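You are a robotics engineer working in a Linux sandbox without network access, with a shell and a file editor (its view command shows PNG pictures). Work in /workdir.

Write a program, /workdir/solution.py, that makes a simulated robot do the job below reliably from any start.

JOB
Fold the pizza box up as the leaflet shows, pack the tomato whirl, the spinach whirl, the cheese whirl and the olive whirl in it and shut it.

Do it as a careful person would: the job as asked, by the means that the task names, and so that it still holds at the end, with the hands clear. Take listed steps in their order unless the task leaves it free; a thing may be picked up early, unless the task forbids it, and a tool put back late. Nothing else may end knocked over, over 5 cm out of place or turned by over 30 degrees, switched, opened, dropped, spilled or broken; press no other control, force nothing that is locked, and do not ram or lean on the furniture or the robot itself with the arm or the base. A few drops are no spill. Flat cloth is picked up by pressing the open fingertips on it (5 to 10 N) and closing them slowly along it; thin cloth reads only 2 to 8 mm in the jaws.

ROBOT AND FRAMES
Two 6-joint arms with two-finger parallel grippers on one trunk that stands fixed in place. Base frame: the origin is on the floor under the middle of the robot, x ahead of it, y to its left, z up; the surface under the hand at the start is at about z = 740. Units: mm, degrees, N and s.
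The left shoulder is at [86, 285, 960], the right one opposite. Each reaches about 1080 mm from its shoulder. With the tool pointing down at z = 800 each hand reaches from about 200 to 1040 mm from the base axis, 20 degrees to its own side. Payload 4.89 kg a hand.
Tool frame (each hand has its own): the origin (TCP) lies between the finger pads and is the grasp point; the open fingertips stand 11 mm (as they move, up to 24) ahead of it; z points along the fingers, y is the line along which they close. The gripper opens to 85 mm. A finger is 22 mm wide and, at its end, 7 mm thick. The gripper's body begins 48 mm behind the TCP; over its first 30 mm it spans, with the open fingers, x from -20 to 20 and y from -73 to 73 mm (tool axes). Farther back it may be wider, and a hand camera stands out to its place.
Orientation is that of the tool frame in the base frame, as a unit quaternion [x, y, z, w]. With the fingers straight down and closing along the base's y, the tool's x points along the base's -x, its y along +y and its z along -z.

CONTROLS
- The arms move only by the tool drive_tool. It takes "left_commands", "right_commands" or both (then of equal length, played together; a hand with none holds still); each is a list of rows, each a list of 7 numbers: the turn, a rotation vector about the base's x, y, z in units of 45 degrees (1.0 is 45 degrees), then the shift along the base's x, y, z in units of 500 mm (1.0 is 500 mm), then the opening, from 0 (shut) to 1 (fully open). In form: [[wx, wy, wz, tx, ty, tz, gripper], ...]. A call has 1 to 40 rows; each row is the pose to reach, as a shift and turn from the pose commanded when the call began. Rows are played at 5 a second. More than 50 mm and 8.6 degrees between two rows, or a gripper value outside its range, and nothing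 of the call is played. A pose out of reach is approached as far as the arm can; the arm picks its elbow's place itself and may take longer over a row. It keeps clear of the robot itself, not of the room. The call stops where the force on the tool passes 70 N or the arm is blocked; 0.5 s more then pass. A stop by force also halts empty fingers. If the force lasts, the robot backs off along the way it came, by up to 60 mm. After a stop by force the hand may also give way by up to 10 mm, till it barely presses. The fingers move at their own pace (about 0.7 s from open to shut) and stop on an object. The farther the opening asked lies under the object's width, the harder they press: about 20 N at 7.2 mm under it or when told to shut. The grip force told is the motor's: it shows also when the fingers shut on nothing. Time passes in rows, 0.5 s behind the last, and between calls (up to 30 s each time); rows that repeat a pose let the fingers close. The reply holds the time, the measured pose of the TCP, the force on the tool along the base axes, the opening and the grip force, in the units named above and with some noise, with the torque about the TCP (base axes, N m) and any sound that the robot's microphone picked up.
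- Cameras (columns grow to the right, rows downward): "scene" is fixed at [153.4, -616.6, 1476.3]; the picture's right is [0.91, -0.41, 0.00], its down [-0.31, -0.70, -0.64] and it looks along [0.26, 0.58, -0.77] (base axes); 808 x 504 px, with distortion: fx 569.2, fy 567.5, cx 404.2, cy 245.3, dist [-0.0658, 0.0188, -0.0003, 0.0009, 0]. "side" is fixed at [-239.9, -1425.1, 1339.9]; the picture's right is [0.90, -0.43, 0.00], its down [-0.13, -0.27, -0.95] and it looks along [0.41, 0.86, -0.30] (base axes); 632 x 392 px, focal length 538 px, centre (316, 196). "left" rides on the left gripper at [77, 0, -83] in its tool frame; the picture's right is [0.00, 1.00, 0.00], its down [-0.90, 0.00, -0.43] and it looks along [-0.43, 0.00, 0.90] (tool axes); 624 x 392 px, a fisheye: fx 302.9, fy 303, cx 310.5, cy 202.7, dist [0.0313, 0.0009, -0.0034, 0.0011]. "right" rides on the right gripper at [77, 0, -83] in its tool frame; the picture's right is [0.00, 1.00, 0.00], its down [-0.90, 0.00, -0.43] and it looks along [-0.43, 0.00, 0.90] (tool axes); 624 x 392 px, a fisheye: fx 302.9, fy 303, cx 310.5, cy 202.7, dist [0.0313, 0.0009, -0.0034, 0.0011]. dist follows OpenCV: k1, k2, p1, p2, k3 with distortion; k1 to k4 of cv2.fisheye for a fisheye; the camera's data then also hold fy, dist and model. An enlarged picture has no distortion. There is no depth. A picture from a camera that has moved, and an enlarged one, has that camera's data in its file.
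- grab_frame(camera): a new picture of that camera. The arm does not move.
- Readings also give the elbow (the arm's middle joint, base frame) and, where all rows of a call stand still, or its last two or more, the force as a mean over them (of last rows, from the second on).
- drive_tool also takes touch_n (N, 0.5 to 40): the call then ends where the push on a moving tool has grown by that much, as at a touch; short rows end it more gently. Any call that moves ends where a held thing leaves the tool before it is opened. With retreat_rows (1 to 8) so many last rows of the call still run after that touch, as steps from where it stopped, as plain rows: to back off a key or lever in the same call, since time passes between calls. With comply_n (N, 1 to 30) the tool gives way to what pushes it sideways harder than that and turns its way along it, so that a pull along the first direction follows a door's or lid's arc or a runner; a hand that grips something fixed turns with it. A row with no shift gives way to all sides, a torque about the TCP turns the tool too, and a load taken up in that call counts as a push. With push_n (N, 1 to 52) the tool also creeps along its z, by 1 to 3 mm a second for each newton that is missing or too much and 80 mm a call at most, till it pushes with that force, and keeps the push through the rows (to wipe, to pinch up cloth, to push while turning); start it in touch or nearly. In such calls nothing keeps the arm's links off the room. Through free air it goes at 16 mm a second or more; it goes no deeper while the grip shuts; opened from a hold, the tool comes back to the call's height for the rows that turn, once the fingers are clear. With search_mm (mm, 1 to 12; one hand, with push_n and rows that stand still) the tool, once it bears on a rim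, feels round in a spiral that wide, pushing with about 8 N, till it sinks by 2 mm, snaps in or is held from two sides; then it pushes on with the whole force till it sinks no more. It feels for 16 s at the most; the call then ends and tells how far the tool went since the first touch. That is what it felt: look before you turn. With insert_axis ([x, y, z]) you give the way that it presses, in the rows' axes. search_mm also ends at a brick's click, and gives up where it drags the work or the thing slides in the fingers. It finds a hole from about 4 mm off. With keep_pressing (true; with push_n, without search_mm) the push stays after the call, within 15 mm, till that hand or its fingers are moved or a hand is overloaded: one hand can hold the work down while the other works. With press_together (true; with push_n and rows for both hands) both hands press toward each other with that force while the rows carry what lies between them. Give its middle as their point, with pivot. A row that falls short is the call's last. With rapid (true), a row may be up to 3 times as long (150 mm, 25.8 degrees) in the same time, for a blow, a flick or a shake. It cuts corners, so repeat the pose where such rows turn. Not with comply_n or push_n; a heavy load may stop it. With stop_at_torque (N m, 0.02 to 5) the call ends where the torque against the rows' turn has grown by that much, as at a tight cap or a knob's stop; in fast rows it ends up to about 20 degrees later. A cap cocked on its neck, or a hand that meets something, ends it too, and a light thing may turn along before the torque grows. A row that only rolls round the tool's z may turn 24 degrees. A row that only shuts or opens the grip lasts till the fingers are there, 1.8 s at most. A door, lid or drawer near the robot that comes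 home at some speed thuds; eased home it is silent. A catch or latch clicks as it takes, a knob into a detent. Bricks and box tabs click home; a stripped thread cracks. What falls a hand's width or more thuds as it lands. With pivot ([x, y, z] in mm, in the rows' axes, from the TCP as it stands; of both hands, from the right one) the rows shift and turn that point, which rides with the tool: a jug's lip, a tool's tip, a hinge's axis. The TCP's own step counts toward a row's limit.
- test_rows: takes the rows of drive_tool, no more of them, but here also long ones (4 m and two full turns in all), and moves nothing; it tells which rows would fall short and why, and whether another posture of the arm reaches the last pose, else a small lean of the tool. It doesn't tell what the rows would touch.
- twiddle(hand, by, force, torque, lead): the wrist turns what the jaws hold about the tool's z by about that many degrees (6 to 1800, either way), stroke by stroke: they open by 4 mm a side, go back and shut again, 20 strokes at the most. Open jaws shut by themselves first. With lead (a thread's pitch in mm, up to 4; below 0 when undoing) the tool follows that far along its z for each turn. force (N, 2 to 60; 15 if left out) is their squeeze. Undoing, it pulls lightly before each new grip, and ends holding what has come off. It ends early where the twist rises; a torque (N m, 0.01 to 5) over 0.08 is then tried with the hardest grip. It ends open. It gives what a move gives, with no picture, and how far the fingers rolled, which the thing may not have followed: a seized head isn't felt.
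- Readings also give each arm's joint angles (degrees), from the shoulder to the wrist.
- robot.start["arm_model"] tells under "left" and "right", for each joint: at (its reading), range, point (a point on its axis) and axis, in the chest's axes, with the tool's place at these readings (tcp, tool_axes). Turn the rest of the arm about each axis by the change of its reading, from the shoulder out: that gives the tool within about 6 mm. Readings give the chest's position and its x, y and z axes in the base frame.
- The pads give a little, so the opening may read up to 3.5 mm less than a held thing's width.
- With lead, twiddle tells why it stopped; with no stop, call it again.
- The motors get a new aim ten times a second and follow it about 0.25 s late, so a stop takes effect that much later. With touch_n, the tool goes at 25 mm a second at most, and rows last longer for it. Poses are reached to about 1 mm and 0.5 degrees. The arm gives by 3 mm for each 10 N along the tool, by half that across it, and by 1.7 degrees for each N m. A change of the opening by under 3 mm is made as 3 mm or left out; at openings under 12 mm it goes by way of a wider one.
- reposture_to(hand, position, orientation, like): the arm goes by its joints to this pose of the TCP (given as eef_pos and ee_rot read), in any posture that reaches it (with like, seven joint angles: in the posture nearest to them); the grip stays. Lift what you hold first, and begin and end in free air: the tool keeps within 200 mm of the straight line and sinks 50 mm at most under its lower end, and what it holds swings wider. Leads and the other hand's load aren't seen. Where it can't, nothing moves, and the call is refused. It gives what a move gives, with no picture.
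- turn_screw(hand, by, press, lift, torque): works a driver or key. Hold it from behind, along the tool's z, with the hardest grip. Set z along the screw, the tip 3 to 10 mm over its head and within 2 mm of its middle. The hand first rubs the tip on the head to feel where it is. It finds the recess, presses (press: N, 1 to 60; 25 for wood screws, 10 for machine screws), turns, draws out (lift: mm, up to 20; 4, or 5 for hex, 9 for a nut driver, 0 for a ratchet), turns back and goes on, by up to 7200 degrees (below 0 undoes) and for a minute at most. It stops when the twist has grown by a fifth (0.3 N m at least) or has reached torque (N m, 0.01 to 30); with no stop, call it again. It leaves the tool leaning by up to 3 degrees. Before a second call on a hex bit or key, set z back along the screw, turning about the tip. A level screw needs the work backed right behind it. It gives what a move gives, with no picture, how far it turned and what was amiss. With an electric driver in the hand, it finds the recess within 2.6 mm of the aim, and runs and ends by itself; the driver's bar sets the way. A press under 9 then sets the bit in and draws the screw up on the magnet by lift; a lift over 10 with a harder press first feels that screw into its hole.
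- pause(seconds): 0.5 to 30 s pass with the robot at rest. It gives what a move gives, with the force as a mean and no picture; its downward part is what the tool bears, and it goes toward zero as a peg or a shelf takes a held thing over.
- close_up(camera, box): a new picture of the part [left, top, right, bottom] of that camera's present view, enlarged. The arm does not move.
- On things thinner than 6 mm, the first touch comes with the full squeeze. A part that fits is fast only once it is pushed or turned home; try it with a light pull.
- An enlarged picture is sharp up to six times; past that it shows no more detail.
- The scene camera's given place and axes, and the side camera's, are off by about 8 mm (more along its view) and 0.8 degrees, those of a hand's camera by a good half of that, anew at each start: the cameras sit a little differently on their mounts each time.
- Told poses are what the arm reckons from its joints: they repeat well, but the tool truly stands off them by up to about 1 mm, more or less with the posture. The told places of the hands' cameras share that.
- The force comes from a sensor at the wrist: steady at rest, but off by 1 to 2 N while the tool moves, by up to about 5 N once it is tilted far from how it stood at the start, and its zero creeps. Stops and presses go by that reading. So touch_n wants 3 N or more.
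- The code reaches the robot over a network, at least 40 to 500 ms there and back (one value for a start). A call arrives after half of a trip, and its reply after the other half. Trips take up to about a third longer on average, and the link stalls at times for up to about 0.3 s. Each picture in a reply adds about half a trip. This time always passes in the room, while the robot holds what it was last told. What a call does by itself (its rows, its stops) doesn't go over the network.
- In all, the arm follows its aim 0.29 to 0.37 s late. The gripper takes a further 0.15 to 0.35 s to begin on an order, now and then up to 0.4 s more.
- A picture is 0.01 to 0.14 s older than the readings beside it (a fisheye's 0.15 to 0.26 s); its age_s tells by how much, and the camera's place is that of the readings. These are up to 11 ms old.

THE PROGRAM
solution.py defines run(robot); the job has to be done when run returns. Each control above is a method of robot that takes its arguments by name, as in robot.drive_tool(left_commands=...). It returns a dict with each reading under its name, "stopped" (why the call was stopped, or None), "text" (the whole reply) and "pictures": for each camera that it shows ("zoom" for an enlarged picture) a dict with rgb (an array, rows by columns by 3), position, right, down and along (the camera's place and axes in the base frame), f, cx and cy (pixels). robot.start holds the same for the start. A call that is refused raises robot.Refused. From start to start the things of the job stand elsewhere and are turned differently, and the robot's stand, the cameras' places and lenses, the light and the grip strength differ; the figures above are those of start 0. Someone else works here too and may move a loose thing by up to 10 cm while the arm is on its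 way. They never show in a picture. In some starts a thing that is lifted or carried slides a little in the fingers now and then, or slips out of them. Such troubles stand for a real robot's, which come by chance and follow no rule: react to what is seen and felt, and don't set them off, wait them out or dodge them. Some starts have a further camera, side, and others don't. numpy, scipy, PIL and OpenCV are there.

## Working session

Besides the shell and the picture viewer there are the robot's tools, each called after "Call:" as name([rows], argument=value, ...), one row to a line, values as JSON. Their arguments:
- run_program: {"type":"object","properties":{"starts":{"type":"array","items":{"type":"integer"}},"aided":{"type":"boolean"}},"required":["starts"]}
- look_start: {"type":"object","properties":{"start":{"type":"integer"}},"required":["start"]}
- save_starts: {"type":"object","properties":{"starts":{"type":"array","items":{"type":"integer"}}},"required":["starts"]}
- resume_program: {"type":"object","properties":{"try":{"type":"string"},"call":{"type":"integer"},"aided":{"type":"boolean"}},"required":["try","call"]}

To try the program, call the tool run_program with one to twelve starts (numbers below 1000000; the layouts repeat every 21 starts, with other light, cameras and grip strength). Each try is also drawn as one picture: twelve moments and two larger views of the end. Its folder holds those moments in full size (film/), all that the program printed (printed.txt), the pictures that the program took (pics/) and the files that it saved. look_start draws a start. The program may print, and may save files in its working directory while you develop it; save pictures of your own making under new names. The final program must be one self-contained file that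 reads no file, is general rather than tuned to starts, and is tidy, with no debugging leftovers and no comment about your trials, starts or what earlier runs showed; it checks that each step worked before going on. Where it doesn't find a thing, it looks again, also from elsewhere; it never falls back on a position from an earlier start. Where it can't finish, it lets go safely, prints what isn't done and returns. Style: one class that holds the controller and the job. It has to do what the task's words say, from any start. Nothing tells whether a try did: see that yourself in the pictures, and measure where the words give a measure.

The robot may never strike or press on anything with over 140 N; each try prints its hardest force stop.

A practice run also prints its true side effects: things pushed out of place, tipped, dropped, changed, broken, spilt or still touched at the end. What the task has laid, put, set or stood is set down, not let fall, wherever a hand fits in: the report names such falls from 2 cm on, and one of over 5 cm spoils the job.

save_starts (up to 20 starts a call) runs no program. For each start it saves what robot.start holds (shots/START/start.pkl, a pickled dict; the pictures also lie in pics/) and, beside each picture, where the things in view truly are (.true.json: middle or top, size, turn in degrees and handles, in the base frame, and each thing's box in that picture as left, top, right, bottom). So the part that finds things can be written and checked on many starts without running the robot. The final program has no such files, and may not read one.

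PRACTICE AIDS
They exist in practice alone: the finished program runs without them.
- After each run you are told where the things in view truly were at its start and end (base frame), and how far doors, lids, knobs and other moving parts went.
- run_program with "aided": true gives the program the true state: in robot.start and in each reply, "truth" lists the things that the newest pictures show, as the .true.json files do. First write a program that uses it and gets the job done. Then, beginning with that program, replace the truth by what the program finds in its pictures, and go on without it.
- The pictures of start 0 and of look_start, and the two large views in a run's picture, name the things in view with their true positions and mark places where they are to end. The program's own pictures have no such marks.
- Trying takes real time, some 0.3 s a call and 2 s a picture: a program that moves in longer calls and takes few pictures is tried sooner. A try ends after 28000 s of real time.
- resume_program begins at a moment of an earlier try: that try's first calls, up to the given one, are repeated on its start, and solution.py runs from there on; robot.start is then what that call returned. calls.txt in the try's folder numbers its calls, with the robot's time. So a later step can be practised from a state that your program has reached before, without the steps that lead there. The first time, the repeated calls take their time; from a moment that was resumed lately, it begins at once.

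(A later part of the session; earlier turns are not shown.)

Call:
run_program(starts=[840,842,844,845,846,847,848,851,853,855,858,859])

```text
start 840: the program ran to its end; ended at 800 s after 370 calls; force stops 0; side effects: none; picture: runs/080_start840/film.png
truly, at the start (base frame, mm): pizza box middle [422.0, -52.0, 741.0], turned 170.0 degrees; tomato whirl middle [551.0, 178.0, 761.0], turned -112.0 degrees; pizza box inside top [422.0, -54.0, 743.0], turned 170.0 degrees; spinach whirl middle [583.0, 257.0, 761.0], turned -42.0 degrees; cheese whirl middle [468.0, 211.0, 761.0], turned 28.0 degrees; olive whirl middle [500.0, 291.0, 761.0], turned 98.0 degrees; pizza box left side middle [526.0, -71.0, 741.0], turned to 0.0 degrees (shut 90.0, open 0.0); pizza box left back ear middle [506.0, -180.0, 741.0], turned to 0.0 degrees (shut 90.0, open 0.0); pizza box back wall middle [402.0, -161.0, 741.0], turned to -0.0 degrees (shut 90.0, open 0.0); box leaflet middle [753.0, 11.0, 873.0], turned -91.0 degrees; pizza box left front ear middle [546.0, 39.0, 741.0], turned to -0.0 degrees (shut 90.0, open 0.0); pizza box left lid wing middle [477.0, -285.0, 741.0], turned to 0.0 degrees (shut 90.0, open 0.0); cooling board middle [525.0, 234.0, 745.0], turned -112.0 degrees; pizza box front wall middle [442.0, 57.0, 741.0], turned to -0.0 degrees (shut 90.0, open 0.0); pizza box lid middle [383.0, -265.0, 741.0], turned to -0.0 degrees (shut 90.0, open 0.0); pizza box wall top middle [447.0, 83.0, 741.0], turned to -0.0 degrees (shut 90.0, open 0.0)
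truly, at the end (base frame, mm): pizza box middle [408.0, -59.0, 741.0], turned 171.0 degrees; tomato whirl middle [434.0, -100.0, 754.0], turned -158.0 degrees; pizza box inside top [408.0, -61.0, 743.0], turned 171.0 degrees; spinach whirl middle [369.0, -90.0, 754.0], turned -87.0 degrees; cheese whirl middle [444.0, -35.0, 754.0], turned -15.0 degrees; olive whirl middle [379.0, -24.0, 754.0], turned 53.0 degrees; cooling board middle [525.0, 234.0, 745.0], turned -112.0 degrees; pizza box left back ear middle [448.0, -149.0, 766.0], turned to 92.9 degrees (shut 90.0, open 0.0); pizza box back wall middle [394.0, -145.0, 766.0], turned to 90.4 degrees (shut 90.0, open 0.0); pizza box right back ear middle [341.0, -128.0, 766.0], turned to 99.0 degrees (shut 90.0, open 0.0); pizza box lid middle [407.0, -64.0, 786.0], turned to 92.0 degrees (shut 90.0, open 0.0); pizza box left lid wing middle [484.0, -74.0, 767.0], turned to 87.8 degrees (shut 90.0, open 0.0); pizza box left side middle [488.0, -73.0, 766.0], turned to 89.6 degrees (shut 90.0, open 0.0); pizza box wall top middle [422.0, 23.0, 790.0], turned to 89.6 degrees (shut 90.0, open 0.0); pizza box right lid wing middle [331.0, -49.0, 767.0], turned to 87.8 degrees (shut 90.0, open 0.0); pizza box right side middle [327.0, -46.0, 766.0], turned to 89.8 degrees (shut 90.0, open 0.0)
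truly, parts that move: pizza box left side turns from 90 (shut) to 0 (open) degrees: 0 at the start, 0 to 147.2 on the way, 89.6 at the end; pizza box left back ear turns from 90 (shut) to 0 (open) degrees: 0 at the start, -29.8 to 159.1 on the way, 92.9 at the end; pizza box back wall turns from 90 (shut) to 0 (open) degrees: -0 at the start, -1 to 90.6 on the way, 90.4 at the end; pizza box left front ear turns from 90 (shut) to 0 (open) degrees: -0 at the start, -29.9 to 145.8 on the way, 89.6 at the end; pizza box left lid wing turns from 90 (shut) to 0 (open) degrees: 0 at the start, 0 to 102.1 on the way, 87.8 at the end; pizza box front wall turns from 90 (shut) to 0 (open) degrees: -0 at the start, -0.1 to 90.6 on the way, 89.4 at the end; pizza box lid turns from 90 (shut) to 0 (open) degrees: -0 at the start, -4.3 to 92 on the way, 92 at the end; pizza box wall top turns from 90 (shut) to 0 (open) degrees: -0 at the start, -0 to 94.4 on the way, 89.6 at the end
The box is folded, packed and shut.

start 842: the program ran to its end; ended at 761 s after 355 calls; force stops 0; side effects: none; picture: runs/080_start842/film.png
truly, at the start (base frame, mm): pizza box middle [733.0, 12.0, 741.0], turned -168.0 degrees; tomato whirl middle [816.0, 433.0, 761.0], turned 30.0 degrees; pizza box inside top [733.0, 10.0, 743.0], turned -168.0 degrees; spinach whirl middle [742.0, 391.0, 761.0], turned 100.0 degrees; cheese whirl middle [861.0, 355.0, 761.0], turned 170.0 degrees; olive whirl middle [786.0, 313.0, 761.0], turned -120.0 degrees; pizza box right back ear middle [653.0, -118.0, 741.0], turned to 0.0 degrees (shut 90.0, open 0.0); pizza box right side middle [630.0, -10.0, 741.0], turned to 0.0 degrees (shut 90.0, open 0.0); pizza box right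 lid wing middle [686.0, -223.0, 741.0], turned to 0.0 degrees (shut 90.0, open 0.0); pizza box back wall middle [756.0, -96.0, 741.0], turned to -0.0 degrees (shut 90.0, open 0.0); pizza box right front ear middle [606.0, 100.0, 741.0], turned to -0.0 degrees (shut 90.0, open 0.0); cooling board middle [801.0, 373.0, 745.0], turned 30.0 degrees; pizza box lid middle [779.0, -200.0, 741.0], turned to 0.0 degrees (shut 90.0, open 0.0); pizza box front wall middle [710.0, 120.0, 741.0], turned to -0.0 degrees (shut 90.0, open 0.0); pizza box inner wall middle [698.0, 173.0, 741.0], turned to 0.0 degrees (shut 90.0, open 0.0); pizza box wall top middle [704.0, 147.0, 741.0], turned to -0.0 degrees (shut 90.0, open 0.0)
truly, at the end (base frame, mm): pizza box middle [677.0, 17.0, 741.0], turned -175.0 degrees; tomato whirl middle [715.0, -15.0, 754.0], turned -16.0 degrees; pizza box inside top [677.0, 15.0, 743.0], turned -175.0 degrees; spinach whirl middle [648.0, -20.0, 754.0], turned 55.0 degrees; cheese whirl middle [709.0, 53.0, 754.0], turned 125.0 degrees; olive whirl middle [641.0, 47.0, 754.0], turned -166.0 degrees; pizza box right front ear middle [617.0, 95.0, 766.0], turned to 89.6 degrees (shut 90.0, open 0.0); pizza box wall top middle [670.0, 100.0, 790.0], turned to 90.1 degrees (shut 90.0, open 0.0); pizza box right back ear middle [629.0, -69.0, 766.0], turned to 93.9 degrees (shut 90.0, open 0.0); pizza box front wall middle [669.0, 103.0, 766.0], turned to 89.4 degrees (shut 90.0, open 0.0); pizza box inner wall middle [670.0, 96.0, 766.0], turned to 89.1 degrees (shut 90.0, open 0.0); pizza box lid flap middle [670.0, 92.0, 763.0], turned to 90.4 degrees (shut 90.0, open 0.0)
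truly, parts that move: pizza box right back ear turns from 90 (shut) to 0 (open) degrees: 0 at the start, -29.4 to 161.1 on the way, 93.9 at the end; pizza box right side turns from 90 (shut) to 0 (open) degrees: 0 at the start, 0 to 147.2 on the way, 89.6 at the end; pizza box right lid wing turns from 90 (shut) to 0 (open) degrees: 0 at the start, -0.1 to 103.7 on the way, 87.8 at the end; pizza box back wall turns from 90 (shut) to 0 (open) degrees: -0 at the start, -1 to 90.6 on the way, 90.4 at the end; pizza box right front ear turns from 90 (shut) to 0 (open) degrees: -0 at the start, -29.5 to 148.9 on the way, 89.6 at the end; pizza box lid turns from 90 (shut) to 0 (open) degrees: 0 at the start, -3.5 to 91.9 on the way, 91.9 at the end; pizza box front wall turns from 90 (shut) to 0 (open) degrees: -0 at the start, -0.1 to 90.6 on the way, 89.4 at the end; pizza box inner wall turns from 90 (shut) to 0 (open) degrees: 0 at the start, -0.1 to 109.1 on the way, 89.1 at the end
The box is folded, packed and shut.

start 844: the program ran to its end; ended at 826 s after 397 calls; force stops 0; side effects: none; picture: runs/080_start844/film.png
truly, at the start (base frame, mm): pizza box middle [592.0, -2.0, 741.0], turned -164.0 degrees; tomato whirl middle [687.0, 440.0, 761.0], turned 69.0 degrees; pizza box inside top [592.0, -4.0, 743.0], turned -164.0 degrees; spinach whirl middle [657.0, 360.0, 761.0], turned 139.0 degrees; cheese whirl middle [772.0, 408.0, 761.0], turned -151.0 degrees; olive whirl middle [741.0, 328.0, 761.0], turned -81.0 degrees; pizza box right side middle [490.0, -31.0, 741.0], turned to 0.0 degrees (shut 90.0, open 0.0); pizza box back wall middle [622.0, -109.0, 741.0], turned to -0.0 degrees (shut 90.0, open 0.0); pizza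 box front wall middle [562.0, 104.0, 741.0], turned to -0.0 degrees (shut 90.0, open 0.0); pizza box right back ear middle [520.0, -137.0, 741.0], turned to 0.0 degrees (shut 90.0, open 0.0); pizza box right front ear middle [460.0, 78.0, 741.0], turned to -0.0 degrees (shut 90.0, open 0.0); pizza box left side middle [694.0, 26.0, 741.0], turned to 0.0 degrees (shut 90.0, open 0.0); pizza box wall top middle [555.0, 131.0, 741.0], turned to -0.0 degrees (shut 90.0, open 0.0); pizza box inner wall middle [548.0, 157.0, 741.0], turned to 0.0 degrees (shut 90.0, open 0.0); pizza box left back ear middle [723.0, -80.0, 741.0], turned to 0.0 degrees (shut 90.0, open 0.0); pizza box left front ear middle [664.0, 134.0, 741.0], turned to -0.0 degrees (shut 90.0, open 0.0)
truly, at the end (base frame, mm): pizza box middle [492.0, 93.0, 741.0], turned -176.0 degrees; tomato whirl middle [526.0, 61.0, 754.0], turned 26.0 degrees; pizza box inside top [492.0, 91.0, 743.0], turned -176.0 degrees; spinach whirl middle [462.0, 57.0, 754.0], turned 93.0 degrees; cheese whirl middle [521.0, 128.0, 754.0], turned 163.0 degrees; olive whirl middle [457.0, 122.0, 754.0], turned -127.0 degrees; pizza box lid flap middle [486.0, 168.0, 809.0], turned to 94.1 degrees (shut 90.0, open 0.0); pizza box wall top middle [485.0, 176.0, 790.0], turned to 90.4 degrees (shut 90.0, open 0.0); pizza box right front ear middle [433.0, 172.0, 766.0], turned to 89.6 degrees (shut 90.0, open 0.0); pizza box front wall middle [485.0, 179.0, 766.0], turned to 89.4 degrees (shut 90.0, open 0.0); pizza box inner wall middle [486.0, 172.0, 766.0], turned to 88.7 degrees (shut 90.0, open 0.0); pizza box left front ear middle [538.0, 180.0, 766.0], turned to 89.6 degrees (shut 90.0, open 0.0); pizza box lid middle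 [492.0, 86.0, 809.0], turned to 75.5 degrees (shut 90.0, open 0.0); pizza box right lid wing middle [414.0, 87.0, 792.0], turned to 87.4 degrees (shut 90.0, open 0.0); pizza box right side middle [410.0, 86.0, 766.0], turned to 89.2 degrees (shut 90.0, open 0.0); pizza box left lid wing middle [569.0, 99.0, 792.0], turned to 87.4 degrees (shut 90.0, open 0.0)
truly, parts that move: pizza box right side turns from 90 (shut) to 0 (open) degrees: 0 at the start, 0 to 146.7 on the way, 89.2 at the end; pizza box back wall turns from 90 (shut) to 0 (open) degrees: -0 at the start, -1 to 90.7 on the way, 90.7 at the end; pizza box front wall turns from 90 (shut) to 0 (open) degrees: -0 at the start, -0.1 to 90.6 on the way, 89.4 at the end; pizza box right back ear turns from 90 (shut) to 0 (open) degrees: 0 at the start, -27.9 to 164.7 on the way, 96.4 at the end; pizza box right front ear turns from 90 (shut) to 0 (open) degrees: -0 at the start, -27.9 to 146.8 on the way, 89.6 at the end; pizza box left side turns from 90 (shut) to 0 (open) degrees: 0 at the start, 0 to 146.6 on the way, 89.2 at the end; pizza box wall top turns from 90 (shut) to 0 (open) degrees: -0 at the start, -0 to 93 on the way, 90.4 at the end; pizza box inner wall turns from 90 (shut) to 0 (open) degrees: 0 at the start, 0 to 107.2 on the way, 88.7 at the end
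lid shut: stopped in row 12 (right hand): the force on the tool changed by as much as was asked; the commanded pose now lies on the row's line, as far along as the tool got
lid shut: stopped in row 8 (right hand): the force on the tool changed by as much as was asked; the commanded pose now lies on the row's line, as far along as the tool got
lid shut: stopped in row 8 (right hand): the force on the tool changed by as much as was asked; the commanded pose now lies on the row's line, as far along as the tool got
lid shut: stopped in row 8 (right hand): the force on the tool changed by as much as was asked; the commanded pose now lies on the row's line, as far along as the tool got
lid shut: stopped in row 8 (right hand): the force on the tool changed by as much as was asked; the commanded pose now lies on the row's line, as far along as the tool got
lid shut: stopped in row 8 (right hand): the force on the tool changed by as much as was asked; the commanded pose now lies on the row's line, as far along as the tool got
lid shut: stopped in row 8 (right hand): the force on the tool changed by as much as was asked; the commanded pose now lies on the row's line, as far along as the tool got
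lid shut: it does not stay as it should
Not done: lid shut.

start 845: the program ran to its end; ended at 797 s after 356 calls; force stops 0; side effects: none; picture: runs/080_start845/film.png
truly, at the start (base frame, mm): pizza box middle [621.0, -59.0, 741.0], turned 176.0 degrees; tomato whirl middle [577.0, 349.0, 761.0], turned 125.0 degrees; pizza box inside top [621.0, -61.0, 743.0], turned 176.0 degrees; spinach whirl middle [626.0, 279.0, 761.0], turned -165.0 degrees; cheese whirl middle [651.0, 401.0, 761.0], turned -95.0 degrees; olive whirl middle [700.0, 330.0, 761.0], turned -25.0 degrees; pizza box right back ear middle [509.0, -162.0, 741.0], turned to 0.0 degrees (shut 90.0, open 0.0); pizza box right side middle [516.0, -52.0, 741.0], turned to 0.0 degrees (shut 90.0, open 0.0); pizza box back wall middle [614.0, -170.0, 741.0], turned to -0.0 degrees (shut 90.0, open 0.0); cooling board middle [638.0, 340.0, 745.0], turned 125.0 degrees; pizza box right lid wing middle [511.0, -272.0, 741.0], turned to 0.0 degrees (shut 90.0, open 0.0); pizza box lid middle [607.0, -275.0, 741.0], turned to 0.0 degrees (shut 90.0, open 0.0); pizza box left back ear middle [719.0, -177.0, 741.0], turned to 0.0 degrees (shut 90.0, open 0.0); pizza box right front ear middle [524.0, 60.0, 741.0], turned to -0.0 degrees (shut 90.0, open 0.0); pizza box left side middle [727.0, -67.0, 741.0], turned to 0.0 degrees (shut 90.0, open 0.0); pizza box front wall middle [629.0, 51.0, 741.0], turned to -0.0 degrees (shut 90.0, open 0.0)
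truly, at the end (base frame, mm): pizza box middle [497.0, -53.0, 741.0], turned -175.0 degrees; tomato whirl middle [534.0, -86.0, 754.0], turned 21.0 degrees; pizza box inside top [497.0, -55.0, 743.0], turned -175.0 degrees; spinach whirl middle [468.0, -92.0, 754.0], turned 151.0 degrees; cheese whirl middle [527.0, -20.0, 754.0], turned -141.0 degrees; olive whirl middle [463.0, -27.0, 754.0], turned -70.0 degrees; pizza box right back ear middle [450.0, -138.0, 766.0], turned to 96.9 degrees (shut 90.0, open 0.0); pizza box back wall middle [505.0, -139.0, 766.0], turned to 90.6 degrees (shut 90.0, open 0.0); cooling board middle [638.0, 340.0, 745.0], turned 125.0 degrees; pizza box left back ear middle [559.0, -130.0, 766.0], turned to 93.2 degrees (shut 90.0, open 0.0); pizza box lid middle [497.0, -58.0, 786.0], turned to 91.7 degrees (shut 90.0, open 0.0); pizza box right lid wing middle [420.0, -63.0, 767.0], turned to 87.8 degrees (shut 90.0, open 0.0); pizza box right side middle [416.0, -61.0, 766.0], turned to 89.7 degrees (shut 90.0, open 0.0); pizza box wall top middle [489.0, 30.0, 790.0], turned to 89.5 degrees (shut 90.0, open 0.0); pizza box front wall middle [489.0, 33.0, 766.0], turned to 89.4 degrees (shut 90.0, open 0.0); pizza box right front ear middle [437.0, 25.0, 766.0], turned to 89.6 degrees (shut 90.0, open 0.0)
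truly, parts that move: pizza box right back ear turns from 90 (shut) to 0 (open) degrees: 0 at the start, -27.9 to 165.5 on the way, 96.9 at the end; pizza box right side turns from 90 (shut) to 0 (open) degrees: 0 at the start, 0 to 146.8 on the way, 89.7 at the end; pizza box back wall turns from 90 (shut) to 0 (open) degrees: -0 at the start, -0.2 to 90.6 on the way, 90.6 at the end; pizza box right lid wing turns from 90 (shut) to 0 (open) degrees: 0 at the start, 0 to 105.4 on the way, 87.8 at the end; pizza box lid turns from 90 (shut) to 0 (open) degrees: 0 at the start, -4 to 91.7 on the way, 91.7 at the end; pizza box left back ear turns from 90 (shut) to 0 (open) degrees: 0 at the start, -26.1 to 159.7 on the way, 93.2 at the end; pizza box right front ear turns from 90 (shut) to 0 (open) degrees: -0 at the start, -27.9 to 148.2 on the way, 89.6 at the end; pizza box left side turns from 90 (shut) to 0 (open) degrees: 0 at the start, 0 to 145.6 on the way, 89.6 at the end
far side: the left hand does not feel what it should
The box is folded, packed and shut.

start 846: the program ran to its end; ended at 884 s after 338 calls; force stops 0; side effects: none; picture: runs/080_start846/film.png
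truly, at the start (base frame, mm): pizza box middle [736.0, -52.0, 741.0], turned -170.0 degrees; tomato whirl middle [765.0, 239.0, 761.0], turned -80.0 degrees; pizza box inside top [737.0, -53.0, 743.0], turned -170.0 degrees; spinach whirl middle [750.0, 324.0, 761.0], turned -10.0 degrees; cheese whirl middle [676.0, 224.0, 761.0], turned 60.0 degrees; olive whirl middle [662.0, 308.0, 761.0], turned 130.0 degrees; pizza box right side middle [632.0, -70.0, 741.0], turned to 0.0 degrees (shut 90.0, open 0.0); pizza box right front ear middle [613.0, 41.0, 741.0], turned to -0.0 degrees (shut 90.0, open 0.0); pizza box right back ear middle [652.0, -179.0, 741.0], turned to 0.0 degrees (shut 90.0, open 0.0); pizza box front wall middle [717.0, 57.0, 741.0], turned to -0.0 degrees (shut 90.0, open 0.0); pizza box back wall middle [756.0, -161.0, 741.0], turned to -0.0 degrees (shut 90.0, open 0.0); pizza box wall top middle [712.0, 84.0, 741.0], turned to -0.0 degrees (shut 90.0, open 0.0); pizza box inner wall middle [708.0, 111.0, 741.0], turned to 0.0 degrees (shut 90.0, open 0.0); pizza box right lid wing middle [680.0, -285.0, 741.0], turned to 0.0 degrees (shut 90.0, open 0.0); cooling board middle [713.0, 274.0, 745.0], turned -80.0 degrees; pizza box left side middle [840.0, -33.0, 741.0], turned to 0.0 degrees (shut 90.0, open 0.0)
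truly, at the end (base frame, mm): pizza box middle [595.0, -59.0, 741.0], turned -176.0 degrees; tomato whirl middle [632.0, -91.0, 754.0], turned -106.0 degrees; pizza box inside top [596.0, -60.0, 743.0], turned -176.0 degrees; spinach whirl middle [566.0, -95.0, 754.0], turned -56.0 degrees; cheese whirl middle [626.0, -24.0, 754.0], turned 14.0 degrees; olive whirl middle [561.0, -29.0, 754.0], turned 85.0 degrees; pizza box right back ear middle [546.0, -143.0, 766.0], turned to 94.1 degrees (shut 90.0, open 0.0); pizza box back wall middle [601.0, -145.0, 766.0], turned to 90.6 degrees (shut 90.0, open 0.0); pizza box right lid wing middle [518.0, -66.0, 767.0], turned to 87.8 degrees (shut 90.0, open 0.0); pizza box right side middle [514.0, -64.0, 766.0], turned to 89.6 degrees (shut 90.0, open 0.0); pizza box lid middle [596.0, -63.0, 786.0], turned to 91.7 degrees (shut 90.0, open 0.0); pizza box left back ear middle [655.0, -136.0, 766.0], turned to 94.4 degrees (shut 90.0, open 0.0); cooling board middle [713.0, 274.0, 745.0], turned -80.0 degrees; pizza box right front ear middle [538.0, 21.0, 766.0], turned to 89.6 degrees (shut 90.0, open 0.0); pizza box wall top middle [590.0, 25.0, 790.0], turned to 90.2 degrees (shut 90.0, open 0.0); pizza box front wall middle [590.0, 28.0, 766.0], turned to 89.4 degrees (shut 90.0, open 0.0)
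truly, parts that move: pizza box right side turns from 90 (shut) to 0 (open) degrees: 0 at the start, 0 to 146.7 on the way, 89.6 at the end; pizza box right front ear turns from 90 (shut) to 0 (open) degrees: -0 at the start, -27.9 to 146 on the way, 89.6 at the end; pizza box right back ear turns from 90 (shut) to 0 (open) degrees: 0 at the start, -27.9 to 160.3 on the way, 94.1 at the end; pizza box front wall turns from 90 (shut) to 0 (open) degrees: -0 at the start, -0.1 to 90.6 on the way, 89.4 at the end; pizza box back wall turns from 90 (shut) to 0 (open) degrees: -0 at the start, -1.1 to 90.7 on the way, 90.6 at the end; pizza box wall top turns from 90 (shut) to 0 (open) degrees: -0 at the start, -0.1 to 94.3 on the way, 90.2 at the end; pizza box inner wall turns from 90 (shut) to 0 (open) degrees: 0 at the start, 0 to 109.4 on the way, 89 at the end; pizza box right lid wing turns from 90 (shut) to 0 (open) degrees: 0 at the start, 0 to 103.7 on the way, 87.8 at the end
The box is folded, packed and shut.

start 847: the program ran to its end; ended at 750 s after 353 calls; force stops 0; side effects: none; picture: runs/080_start847/film.png
truly, at the start (base frame, mm): pizza box middle [703.0, -394.0, 741.0], turned 155.0 degrees; tomato whirl middle [935.0, -159.0, 761.0], turned -77.0 degrees; pizza box inside top [702.0, -396.0, 743.0], turned 155.0 degrees; spinach whirl middle [915.0, -75.0, 761.0], turned -7.0 degrees; cheese whirl middle [847.0, -180.0, 761.0], turned 63.0 degrees; olive whirl middle [827.0, -96.0, 761.0], turned 133.0 degrees; pizza box right back ear middle [560.0, -449.0, 741.0], turned to 0.0 degrees (shut 90.0, open 0.0); pizza box right lid wing middle [522.0, -552.0, 741.0], turned to 0.0 degrees (shut 90.0, open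 0.0); pizza box back wall middle [655.0, -495.0, 741.0], turned to -0.0 degrees (shut 90.0, open 0.0); pizza box right side middle [607.0, -349.0, 741.0], turned to 0.0 degrees (shut 90.0, open 0.0); pizza box lid middle [610.0, -590.0, 741.0], turned to 0.0 degrees (shut 90.0, open 0.0); pizza box lid flap middle [567.0, -681.0, 741.0], turned to 0.0 degrees (shut 90.0, open 0.0); pizza box left back ear middle [751.0, -539.0, 741.0], turned to 0.0 degrees (shut 90.0, open 0.0); pizza box left lid wing middle [695.0, -634.0, 741.0], turned to 0.0 degrees (shut 90.0, open 0.0); pizza box right front ear middle [655.0, -248.0, 741.0], turned to -0.0 degrees (shut 90.0, open 0.0); pizza box left side middle [798.0, -440.0, 741.0], turned to 0.0 degrees (shut 90.0, open 0.0)
truly, at the end (base frame, mm): pizza box middle [587.0, -291.0, 741.0], turned 143.0 degrees; tomato whirl middle [589.0, -339.0, 754.0], turned -35.0 degrees; pizza box inside top [586.0, -293.0, 743.0], turned 143.0 degrees; spinach whirl middle [538.0, -298.0, 754.0], turned 21.0 degrees; cheese whirl middle [632.0, -284.0, 754.0], turned 110.0 degrees; olive whirl middle [581.0, -243.0, 754.0], turned 178.0 degrees; pizza box right back ear middle [494.0, -322.0, 766.0], turned to 96.1 degrees (shut 90.0, open 0.0); pizza box back wall middle [534.0, -360.0, 766.0], turned to 90.7 degrees (shut 90.0, open 0.0); pizza box right lid wing middle [524.0, -246.0, 767.0], turned to 87.8 degrees (shut 90.0, open 0.0); pizza box lid middle [584.0, -295.0, 786.0], turned to 91.6 degrees (shut 90.0, open 0.0); pizza box right side middle [522.0, -242.0, 766.0], turned to 89.7 degrees (shut 90.0, open 0.0); pizza box left back ear middle [583.0, -388.0, 766.0], turned to 99.0 degrees (shut 90.0, open 0.0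); pizza box wall top middle [637.0, -225.0, 790.0], turned to 90.2 degrees (shut 90.0, open 0.0); pizza box right front ear middle [596.0, -193.0, 766.0], turned to 89.6 degrees (shut 90.0, open 0.0); pizza box left lid wing middle [647.0, -340.0, 767.0], turned to 87.8 degrees (shut 90.0, open 0.0); pizza box left side middle [652.0, -341.0, 766.0], turned to 89.8 degrees (shut 90.0, open 0.0)
truly, parts that move: pizza box right back ear turns from 90 (shut) to 0 (open) degrees: 0 at the start, -29.6 to 163.5 on the way, 96.1 at the end; pizza box right lid wing turns from 90 (shut) to 0 (open) degrees: 0 at the start, 0 to 103.8 on the way, 87.8 at the end; pizza box back wall turns from 90 (shut) to 0 (open) degrees: -0 at the start, -0.9 to 90.7 on the way, 90.7 at the end; pizza box right side turns from 90 (shut) to 0 (open) degrees: 0 at the start, 0 to 147.2 on the way, 89.7 at the end; pizza box lid turns from 90 (shut) to 0 (open) degrees: 0 at the start, -3.9 to 91.6 on the way, 91.6 at the end; pizza box lid flap turns from 90 (shut) to 0 (open) degrees: 0 at the start, 0 to 153.4 on the way, 90.1 at the end; pizza box left back ear turns from 90 (shut) to 0 (open) degrees: 0 at the start, -27.9 to 169.2 on the way, 99 at the end; pizza box left lid wing turns from 90 (shut) to 0 (open) degrees: 0 at the start, 0 to 102.6 on the way, 87.8 at the end
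The box is folded, packed and shut.

start 848: the program ran to its end; ended at 814 s after 358 calls; force stops 0; side effects: none; picture: runs/080_start848/film.png
truly, at the start (base frame, mm): pizza box middle [749.0, 106.0, 741.0], turned 176.0 degrees; tomato whirl middle [823.0, 564.0, 761.0], turned 10.0 degrees; pizza box inside top [748.0, 104.0, 743.0], turned 176.0 degrees; spinach whirl middle [739.0, 548.0, 761.0], turned 80.0 degrees; cheese whirl middle [839.0, 475.0, 761.0], turned 150.0 degrees; olive whirl middle [755.0, 460.0, 761.0], turned -140.0 degrees; pizza box right back ear middle [636.0, 3.0, 741.0], turned to 0.0 degrees (shut 90.0, open 0.0); pizza box right side middle [643.0, 113.0, 741.0], turned to 0.0 degrees (shut 90.0, open 0.0); pizza box right lid wing middle [638.0, -106.0, 741.0], turned to 0.0 degrees (shut 90.0, open 0.0); pizza box back wall middle [741.0, -5.0, 741.0], turned to -0.0 degrees (shut 90.0, open 0.0); pizza box right front ear middle [651.0, 225.0, 741.0], turned to -0.0 degrees (shut 90.0, open 0.0); pizza box lid middle [733.0, -110.0, 741.0], turned to 0.0 degrees (shut 90.0, open 0.0); pizza box front wall middle [756.0, 216.0, 741.0], turned to -0.0 degrees (shut 90.0, open 0.0); pizza box left back ear middle [846.0, -11.0, 741.0], turned to 0.0 degrees (shut 90.0, open 0.0); pizza box lid flap middle [726.0, -210.0, 741.0], turned to 0.0 degrees (shut 90.0, open 0.0); pizza box wall top middle [758.0, 244.0, 741.0], turned to -0.0 degrees (shut 90.0, open 0.0)
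truly, at the end (base frame, mm): pizza box middle [697.0, 71.0, 741.0], turned -178.0 degrees; tomato whirl middle [729.0, 41.0, 754.0], turned -58.0 degrees; pizza box inside top [697.0, 69.0, 743.0], turned -178.0 degrees; spinach whirl middle [671.0, 29.0, 754.0], turned -3.0 degrees; cheese whirl middle [730.0, 104.0, 754.0], turned 103.0 degrees; olive whirl middle [664.0, 99.0, 754.0], turned 174.0 degrees; pizza box right front ear middle [641.0, 152.0, 766.0], turned to 89.6 degrees (shut 90.0, open 0.0); pizza box wall top middle [694.0, 154.0, 790.0], turned to 90.2 degrees (shut 90.0, open 0.0); pizza box front wall middle [693.0, 158.0, 766.0], turned to 89.4 degrees (shut 90.0, open 0.0); pizza box right side middle [615.0, 68.0, 766.0], turned to 89.7 degrees (shut 90.0, open 0.0); pizza box inner wall middle [694.0, 150.0, 766.0], turned to 88.9 degrees (shut 90.0, open 0.0); pizza box right lid wing middle [619.0, 66.0, 767.0], turned to 87.8 degrees (shut 90.0, open 0.0); pizza box lid flap middle [694.0, 146.0, 763.0], turned to 91.4 degrees (shut 90.0, open 0.0)
truly, parts that move: pizza box right back ear turns from 90 (shut) to 0 (open) degrees: 0 at the start, -27.9 to 164.2 on the way, 96 at the end; pizza box right side turns from 90 (shut) to 0 (open) degrees: 0 at the start, 0 to 146.7 on the way, 89.7 at the end; pizza box right lid wing turns from 90 (shut) to 0 (open) degrees: 0 at the start, 0 to 103 on the way, 87.8 at the end; pizza box back wall turns from 90 (shut) to 0 (open) degrees: -0 at the start, -1.1 to 90.6 on the way, 90.5 at the end; pizza box right front ear turns from 90 (shut) to 0 (open) degrees: -0 at the start, -27.9 to 148.8 on the way, 89.6 at the end; pizza box lid turns from 90 (shut) to 0 (open) degrees: 0 at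 the start, -3.2 to 91.8 on the way, 91.8 at the end; pizza box front wall turns from 90 (shut) to 0 (open) degrees: -0 at the start, -0.1 to 90.6 on the way, 89.4 at the end; pizza box left back ear turns from 90 (shut) to 0 (open) degrees: 0 at the start, -27.1 to 159 on the way, 92.9 at the end
spinach whirl: it does not stay in the fingers
The box is folded, packed and shut.

start 851: the program ran to its end; ended at 987 s after 368 calls; force stops 0; side effects: none; picture: runs/080_start851/film.png
truly, at the start (base frame, mm): pizza box middle [622.0, -404.0, 741.0], turned 131.0 degrees; tomato whirl middle [823.0, -160.0, 761.0], turned 160.0 degrees; pizza box inside top [621.0, -405.0, 743.0], turned 131.0 degrees; spinach whirl middle [904.0, -190.0, 761.0], turned -130.0 degrees; cheese whirl middle [854.0, -76.0, 761.0], turned -60.0 degrees; olive whirl middle [935.0, -105.0, 761.0], turned 10.0 degrees; pizza box right lid wing middle [395.0, -477.0, 741.0], turned to 0.0 degrees (shut 90.0, open 0.0); pizza box right back ear middle [470.0, -397.0, 741.0], turned to 0.0 degrees (shut 90.0, open 0.0); pizza box lid middle [460.0, -547.0, 741.0], turned to 0.0 degrees (shut 90.0, open 0.0); pizza box back wall middle [539.0, -477.0, 741.0], turned to -0.0 degrees (shut 90.0, open 0.0); pizza box right front ear middle [637.0, -250.0, 741.0], turned to -0.0 degrees (shut 90.0, open 0.0); cooling board middle [879.0, -133.0, 745.0], turned 160.0 degrees; pizza box right side middle [553.0, -324.0, 741.0], turned to 0.0 degrees (shut 90.0, open 0.0); pizza box lid flap middle [384.0, -613.0, 741.0], turned to 0.0 degrees (shut 90.0, open 0.0); pizza box left lid wing middle [521.0, -620.0, 741.0], turned to 0.0 degrees (shut 90.0, open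 0.0); pizza box left back ear middle [609.0, -556.0, 741.0], turned to 0.0 degrees (shut 90.0, open 0.0)
truly, at the end (base frame, mm): pizza box middle [574.0, -306.0, 741.0], turned 141.0 degrees; tomato whirl middle [577.0, -351.0, 754.0], turned -155.0 degrees; pizza box inside top [573.0, -307.0, 743.0], turned 141.0 degrees; spinach whirl middle [527.0, -309.0, 754.0], turned -30.0 degrees; cheese whirl middle [621.0, -299.0, 754.0], turned -13.0 degrees; olive whirl middle [567.0, -257.0, 754.0], turned 36.0 degrees; pizza box right back ear middle [481.0, -333.0, 766.0], turned to 96.7 degrees (shut 90.0, open 0.0); pizza box back wall middle [519.0, -373.0, 766.0], turned to 90.7 degrees (shut 90.0, open 0.0); pizza box right lid wing middle [512.0, -258.0, 767.0], turned to 87.8 degrees (shut 90.0, open 0.0); pizza box lid middle [571.0, -309.0, 786.0], turned to 91.6 degrees (shut 90.0, open 0.0); pizza box right side middle [510.0, -254.0, 766.0], turned to 89.7 degrees (shut 90.0, open 0.0); pizza box left back ear middle [567.0, -401.0, 766.0], turned to 100.6 degrees (shut 90.0, open 0.0); pizza box wall top middle [627.0, -241.0, 790.0], turned to 90.2 degrees (shut 90.0, open 0.0); pizza box right front ear middle [586.0, -208.0, 766.0], turned to 89.6 degrees (shut 90.0, open 0.0); pizza box left lid wing middle [633.0, -356.0, 767.0], turned to 87.8 degrees (shut 90.0, open 0.0); pizza box left side middle [637.0, -357.0, 766.0], turned to 89.9 degrees (shut 90.0, open 0.0)
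truly, parts that move: pizza box right lid wing turns from 90 (shut) to 0 (open) degrees: 0 at the start, 0 to 105.3 on the way, 87.8 at the end; pizza box right back ear turns from 90 (shut) to 0 (open) degrees: 0 at the start, -28 to 163.3 on the way, 96.7 at the end; pizza box lid turns from 90 (shut) to 0 (open) degrees: 0 at the start, -3.7 to 91.6 on the way, 91.6 at the end; pizza box back wall turns from 90 (shut) to 0 (open) degrees: -0 at the start, -0.7 to 90.8 on the way, 90.7 at the end; pizza box right front ear turns from 90 (shut) to 0 (open) degrees: -0 at the start, -28.1 to 147.6 on the way, 89.6 at the end; pizza box right side turns from 90 (shut) to 0 (open) degrees: 0 at the start, 0 to 146.8 on the way, 89.7 at the end; pizza box lid flap turns from 90 (shut) to 0 (open) degrees: 0 at the start, 0 to 154.4 on the way, 91 at the end; pizza box left lid wing turns from 90 (shut) to 0 (open) degrees: 0 at the start, 0 to 103.6 on the way, 87.8 at the end
The box is folded, packed and shut.

start 853: the program ran to its end; ended at 779 s after 340 calls; force stops 0; side effects: none; picture: runs/080_start853/film.png
truly, at the start (base frame, mm): pizza box middle [784.0, 66.0, 741.0], turned -178.0 degrees; tomato whirl middle [792.0, 393.0, 761.0], turned -64.0 degrees; pizza box inside top [784.0, 65.0, 743.0], turned -178.0 degrees; spinach whirl middle [754.0, 470.0, 761.0], turned 6.0 degrees; cheese whirl middle [712.0, 353.0, 761.0], turned 76.0 degrees; olive whirl middle [673.0, 430.0, 761.0], turned 146.0 degrees; pizza box right side middle [678.0, 63.0, 741.0], turned to 0.0 degrees (shut 90.0, open 0.0); pizza box right back ear middle [681.0, -47.0, 741.0], turned to 0.0 degrees (shut 90.0, open 0.0); pizza box right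 front ear middle [675.0, 176.0, 741.0], turned to -0.0 degrees (shut 90.0, open 0.0); pizza box right lid wing middle [695.0, -156.0, 741.0], turned to 0.0 degrees (shut 90.0, open 0.0); cooling board middle [733.0, 411.0, 745.0], turned -64.0 degrees; pizza box back wall middle [787.0, -44.0, 741.0], turned to -0.0 degrees (shut 90.0, open 0.0); pizza box front wall middle [780.0, 177.0, 741.0], turned to -0.0 degrees (shut 90.0, open 0.0); pizza box wall top middle [779.0, 205.0, 741.0], turned to -0.0 degrees (shut 90.0, open 0.0); pizza box lid middle [790.0, -150.0, 741.0], turned to 0.0 degrees (shut 90.0, open 0.0); pizza box inner wall middle [779.0, 231.0, 741.0], turned to 0.0 degrees (shut 90.0, open 0.0)
truly, at the end (base frame, mm): pizza box middle [701.0, 74.0, 741.0], turned -175.0 degrees; tomato whirl middle [738.0, 43.0, 754.0], turned -111.0 degrees; pizza box inside top [701.0, 72.0, 743.0], turned -175.0 degrees; spinach whirl middle [672.0, 38.0, 754.0], turned -40.0 degrees; cheese whirl middle [733.0, 110.0, 754.0], turned 31.0 degrees; olive whirl middle [668.0, 104.0, 754.0], turned 99.0 degrees; pizza box right front ear middle [641.0, 153.0, 766.0], turned to 89.6 degrees (shut 90.0, open 0.0); pizza box wall top middle [693.0, 157.0, 790.0], turned to 89.6 degrees (shut 90.0, open 0.0); pizza box front wall middle [693.0, 161.0, 766.0], turned to 89.4 degrees (shut 90.0, open 0.0); pizza box inner wall middle [694.0, 153.0, 766.0], turned to 89.6 degrees (shut 90.0, open 0.0); pizza box right side middle [619.0, 67.0, 766.0], turned to 89.8 degrees (shut 90.0, open 0.0); pizza box lid flap middle [694.0, 149.0, 763.0], turned to 91.2 degrees (shut 90.0, open 0.0); pizza box right lid wing middle [623.0, 65.0, 767.0], turned to 87.8 degrees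 (shut 90.0, open 0.0); cooling board middle [733.0, 411.0, 745.0], turned -64.0 degrees
truly, parts that move: pizza box right side turns from 90 (shut) to 0 (open) degrees: 0 at the start, 0 to 146.8 on the way, 89.8 at the end; pizza box right back ear turns from 90 (shut) to 0 (open) degrees: 0 at the start, -28.1 to 168.8 on the way, 98.8 at the end; pizza box right front ear turns from 90 (shut) to 0 (open) degrees: -0 at the start, -28.1 to 149.9 on the way, 89.6 at the end; pizza box right lid wing turns from 90 (shut) to 0 (open) degrees: 0 at the start, 0 to 103.2 on the way, 87.8 at the end; pizza box back wall turns from 90 (shut) to 0 (open) degrees: -0 at the start, -0.8 to 90.7 on the way, 90.6 at the end; pizza box front wall turns from 90 (shut) to 0 (open) degrees: -0 at the start, -0 to 90.6 on the way, 89.4 at the end; pizza box wall top turns from 90 (shut) to 0 (open) degrees: -0 at the start, -0 to 96.5 on the way, 89.6 at the end; pizza box lid turns from 90 (shut) to 0 (open) degrees: 0 at the start, -3.7 to 91.7 on the way, 91.7 at the end
The box is folded, packed and shut.

start 855: the program ran to its end; ended at 834 s after 362 calls; force stops 0; side effects: none; picture: runs/080_start855/film.png
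truly, at the start (base frame, mm): pizza box middle [842.0, -36.0, 741.0], turned 178.0 degrees; tomato whirl middle [840.0, 342.0, 761.0], turned 32.0 degrees; pizza box inside top [842.0, -37.0, 743.0], turned 178.0 degrees; spinach whirl middle [767.0, 296.0, 761.0], turned 102.0 degrees; cheese whirl middle [888.0, 266.0, 761.0], turned 172.0 degrees; olive whirl middle [815.0, 220.0, 761.0], turned -118.0 degrees; pizza box right back ear middle [733.0, -142.0, 741.0], turned to 0.0 degrees (shut 90.0, open 0.0); pizza box right side middle [736.0, -32.0, 741.0], turned to 0.0 degrees (shut 90.0, open 0.0); pizza box right lid wing middle [739.0, -252.0, 741.0], turned to 0.0 degrees (shut 90.0, open 0.0); pizza box back wall middle [838.0, -146.0, 741.0], turned to -0.0 degrees (shut 90.0, open 0.0); pizza box right front ear middle [740.0, 80.0, 741.0], turned to -0.0 degrees (shut 90.0, open 0.0); pizza box lid middle [834.0, -252.0, 741.0], turned to 0.0 degrees (shut 90.0, open 0.0)
truly, at the end (base frame, mm): pizza box middle [754.0, -62.0, 741.0], turned -176.0 degrees; tomato whirl middle [788.0, -91.0, 754.0], turned -15.0 degrees; pizza box inside top [754.0, -64.0, 743.0], turned -176.0 degrees; spinach whirl middle [724.0, -98.0, 754.0], turned 56.0 degrees; cheese whirl middle [791.0, -31.0, 754.0], turned 58.0 degrees; olive whirl middle [720.0, -31.0, 754.0], turned -165.0 degrees; pizza box right back ear middle [705.0, -146.0, 766.0], turned to 96.2 degrees (shut 90.0, open 0.0)
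truly, parts that move: pizza box right back ear turns from 90 (shut) to 0 (open) degrees: 0 at the start, -27.9 to 164.6 on the way, 96.2 at the end; pizza box right side turns from 90 (shut) to 0 (open) degrees: 0 at the start, 0 to 146.8 on the way, 89.7 at the end; pizza box right lid wing turns from 90 (shut) to 0 (open) degrees: 0 at the start, -0.4 to 105.6 on the way, 87.8 at the end; pizza box back wall turns from 90 (shut) to 0 (open) degrees: -0 at the start, -0.8 to 90.7 on the way, 90.6 at the end; pizza box right front ear turns from 90 (shut) to 0 (open) degrees: -0 at the start, -28 to 145.6 on the way, 89.6 at the end; pizza box lid turns from 90 (shut) to 0 (open) degrees: 0 at the start, -3.5 to 91.7 on the way, 91.7 at the end; pizza box front wall turns from 90 (shut) to 0 (open) degrees: -0 at the start, -0.1 to 90.6 on the way, 89.4 at the end; pizza box wall top turns from 90 (shut) to 0 (open) degrees: -0 at the start, -0 to 96.5 on the way, 90 at the end
cheese whirl: it does not stay in the fingers
The box is folded, packed and shut.

start 858: the program ran to its end; ended at 793 s after 364 calls; force stops 0; side effects: none; picture: runs/080_start858/film.png
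truly, at the start (base frame, mm): pizza box middle [809.0, 61.0, 741.0], turned 166.0 degrees; tomato whirl middle [979.0, 296.0, 761.0], turned -96.0 degrees; pizza box inside top [809.0, 60.0, 743.0], turned 166.0 degrees; spinach whirl middle [988.0, 382.0, 761.0], turned -26.0 degrees; cheese whirl middle [889.0, 306.0, 761.0], turned 44.0 degrees; olive whirl middle [899.0, 392.0, 761.0], turned 114.0 degrees; pizza box right lid wing middle [665.0, -130.0, 741.0], turned to 0.0 degrees (shut 90.0, open 0.0); pizza box right back ear middle [681.0, -21.0, 741.0], turned to 0.0 degrees (shut 90.0, open 0.0); pizza box lid middle [759.0, -149.0, 741.0], turned to 0.0 degrees (shut 90.0, open 0.0); pizza box back wall middle [784.0, -46.0, 741.0], turned to -0.0 degrees (shut 90.0, open 0.0); pizza box lid flap middle [735.0, -247.0, 741.0], turned to 0.0 degrees (shut 90.0, open 0.0); pizza box right side middle [707.0, 86.0, 741.0], turned to 0.0 degrees (shut 90.0, open 0.0); pizza box left lid wing middle [851.0, -174.0, 741.0], turned to 0.0 degrees (shut 90.0, open 0.0); pizza box left back ear middle [886.0, -70.0, 741.0], turned to 0.0 degrees (shut 90.0, open 0.0); pizza box right front ear middle [733.0, 195.0, 741.0], turned to -0.0 degrees (shut 90.0, open 0.0); pizza box left side middle [912.0, 37.0, 741.0], turned to 0.0 degrees (shut 90.0, open 0.0)
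truly, at the end (base frame, mm): pizza box middle [701.0, 51.0, 741.0], turned 179.0 degrees; tomato whirl middle [734.0, 18.0, 754.0], turned -164.0 degrees; pizza box inside top [701.0, 50.0, 743.0], turned 179.0 degrees; spinach whirl middle [667.0, 17.0, 754.0], turned -74.0 degrees; cheese whirl middle [735.0, 82.0, 754.0], turned -25.0 degrees; olive whirl middle [667.0, 84.0, 754.0], turned 62.0 degrees; pizza box right front ear middle [650.0, 135.0, 766.0], turned to 89.6 degrees (shut 90.0, open 0.0); pizza box wall top middle [702.0, 135.0, 790.0], turned to 89.6 degrees (shut 90.0, open 0.0); pizza box front wall middle [702.0, 138.0, 766.0], turned to 89.4 degrees (shut 90.0, open 0.0); pizza box right side middle [620.0, 52.0, 766.0], turned to 89.7 degrees (shut 90.0, open 0.0); pizza box right lid wing middle [624.0, 50.0, 767.0], turned to 87.8 degrees (shut 90.0, open 0.0); pizza box inner wall middle [702.0, 131.0, 766.0], turned to 89.5 degrees (shut 90.0, open 0.0); pizza box lid flap middle [702.0, 127.0, 763.0], turned to 91.4 degrees (shut 90.0, open 0.0)
truly, parts that move: pizza box right lid wing turns from 90 (shut) to 0 (open) degrees: 0 at the start, -0.5 to 103 on the way, 87.8 at the end; pizza box right back ear turns from 90 (shut) to 0 (open) degrees: 0 at the start, -27.9 to 164.5 on the way, 96 at the end; pizza box lid turns from 90 (shut) to 0 (open) degrees: 0 at the start, -4 to 91.7 on the way, 91.7 at the end; pizza box back wall turns from 90 (shut) to 0 (open) degrees: -0 at the start, -1 to 90.7 on the way, 90.6 at the end; pizza box lid flap turns from 90 (shut) to 0 (open) degrees: 0 at the start, 0 to 155.4 on the way, 91.4 at the end; pizza box right side turns from 90 (shut) to 0 (open) degrees: 0 at the start, 0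 to 146.8 on the way, 89.7 at the end; pizza box left lid wing turns from 90 (shut) to 0 (open) degrees: 0 at the start, 0 to 104.2 on the way, 87.8 at the end; pizza box left back ear turns from 90 (shut) to 0 (open) degrees: 0 at the start, -27.7 to 161 on the way, 94.1 at the end
The box is folded, packed and shut.

start 859: the program ran to its end; ended at 771 s after 354 calls; force stops 0; side effects: none; picture: runs/080_start859/film.png
truly, at the start (base frame, mm): pizza box middle [761.0, 21.0, 741.0], turned 161.0 degrees; tomato whirl middle [832.0, 294.0, 761.0], turned -143.0 degrees; pizza box inside top [761.0, 19.0, 743.0], turned 161.0 degrees; spinach whirl middle [901.0, 346.0, 761.0], turned -73.0 degrees; cheese whirl middle [778.0, 366.0, 761.0], turned -3.0 degrees; olive whirl middle [846.0, 418.0, 761.0], turned 67.0 degrees; pizza box right back ear middle [626.0, -49.0, 741.0], turned to 0.0 degrees (shut 90.0, open 0.0); pizza box right lid wing middle [599.0, -155.0, 741.0], turned to 0.0 degrees (shut 90.0, open 0.0); pizza box back wall middle [725.0, -84.0, 741.0], turned to -0.0 degrees (shut 90.0, open 0.0); pizza box lid middle [691.0, -184.0, 741.0], turned to 0.0 degrees (shut 90.0, open 0.0); pizza box right side middle [662.0, 55.0, 741.0], turned to 0.0 degrees (shut 90.0, open 0.0); pizza box lid flap middle [658.0, -279.0, 741.0], turned to 0.0 degrees (shut 90.0, open 0.0); pizza box left lid wing middle [780.0, -218.0, 741.0], turned to 0.0 degrees (shut 90.0, open 0.0); pizza box left back ear middle [825.0, -118.0, 741.0], turned to 0.0 degrees (shut 90.0, open 0.0); pizza box right front ear middle [698.0, 162.0, 741.0], turned to -0.0 degrees (shut 90.0, open 0.0); pizza box left side middle [861.0, -14.0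, 741.0], turned to 0.0 degrees (shut 90.0, open 0.0)
truly, at the end (base frame, mm): pizza box middle [693.0, 9.0, 741.0], turned -177.0 degrees; tomato whirl middle [730.0, -24.0, 754.0], turned 172.0 degrees; pizza box inside top [693.0, 7.0, 743.0], turned -177.0 degrees; spinach whirl middle [662.0, -26.0, 754.0], turned -117.0 degrees; cheese whirl middle [725.0, 44.0, 754.0], turned -49.0 degrees; olive whirl middle [658.0, 42.0, 754.0], turned 3.0 degrees; pizza box right front ear middle [636.0, 89.0, 766.0], turned to 89.6 degrees (shut 90.0, open 0.0); pizza box right back ear middle [643.0, -75.0, 766.0], turned to 96.1 degrees (shut 90.0, open 0.0); pizza box wall top middle [689.0, 92.0, 790.0], turned to 90.0 degrees (shut 90.0, open 0.0); pizza box front wall middle [689.0, 95.0, 766.0], turned to 89.4 degrees (shut 90.0, open 0.0); pizza box inner wall middle [689.0, 88.0, 766.0], turned to 89.2 degrees (shut 90.0, open 0.0)
truly, parts that move: pizza box right back ear turns from 90 (shut) to 0 (open) degrees: 0 at the start, -27.9 to 164.4 on the way, 96.1 at the end; pizza box right lid wing turns from 90 (shut) to 0 (open) degrees: 0 at the start, 0 to 104.2 on the way, 87.8 at the end; pizza box back wall turns from 90 (shut) to 0 (open) degrees: -0 at the start, -0.8 to 90.7 on the way, 90.6 at the end; pizza box lid turns from 90 (shut) to 0 (open) degrees: 0 at the start, -3.2 to 91.7 on the way, 91.7 at the end; pizza box right side turns from 90 (shut) to 0 (open) degrees: 0 at the start, 0 to 146.7 on the way, 89.7 at the end; pizza box lid flap turns from 90 (shut) to 0 (open) degrees: 0 at the start, 0 to 155.6 on the way, 89 at the end; pizza box left lid wing turns from 90 (shut) to 0 (open) degrees: 0 at the start, 0 to 98.5 on the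 way, 87.8 at the end; pizza box left back ear turns from 90 (shut) to 0 (open) degrees: 0 at the start, -26.4 to 164.3 on the way, 95.9 at the end
The box is folded, packed and shut.
```

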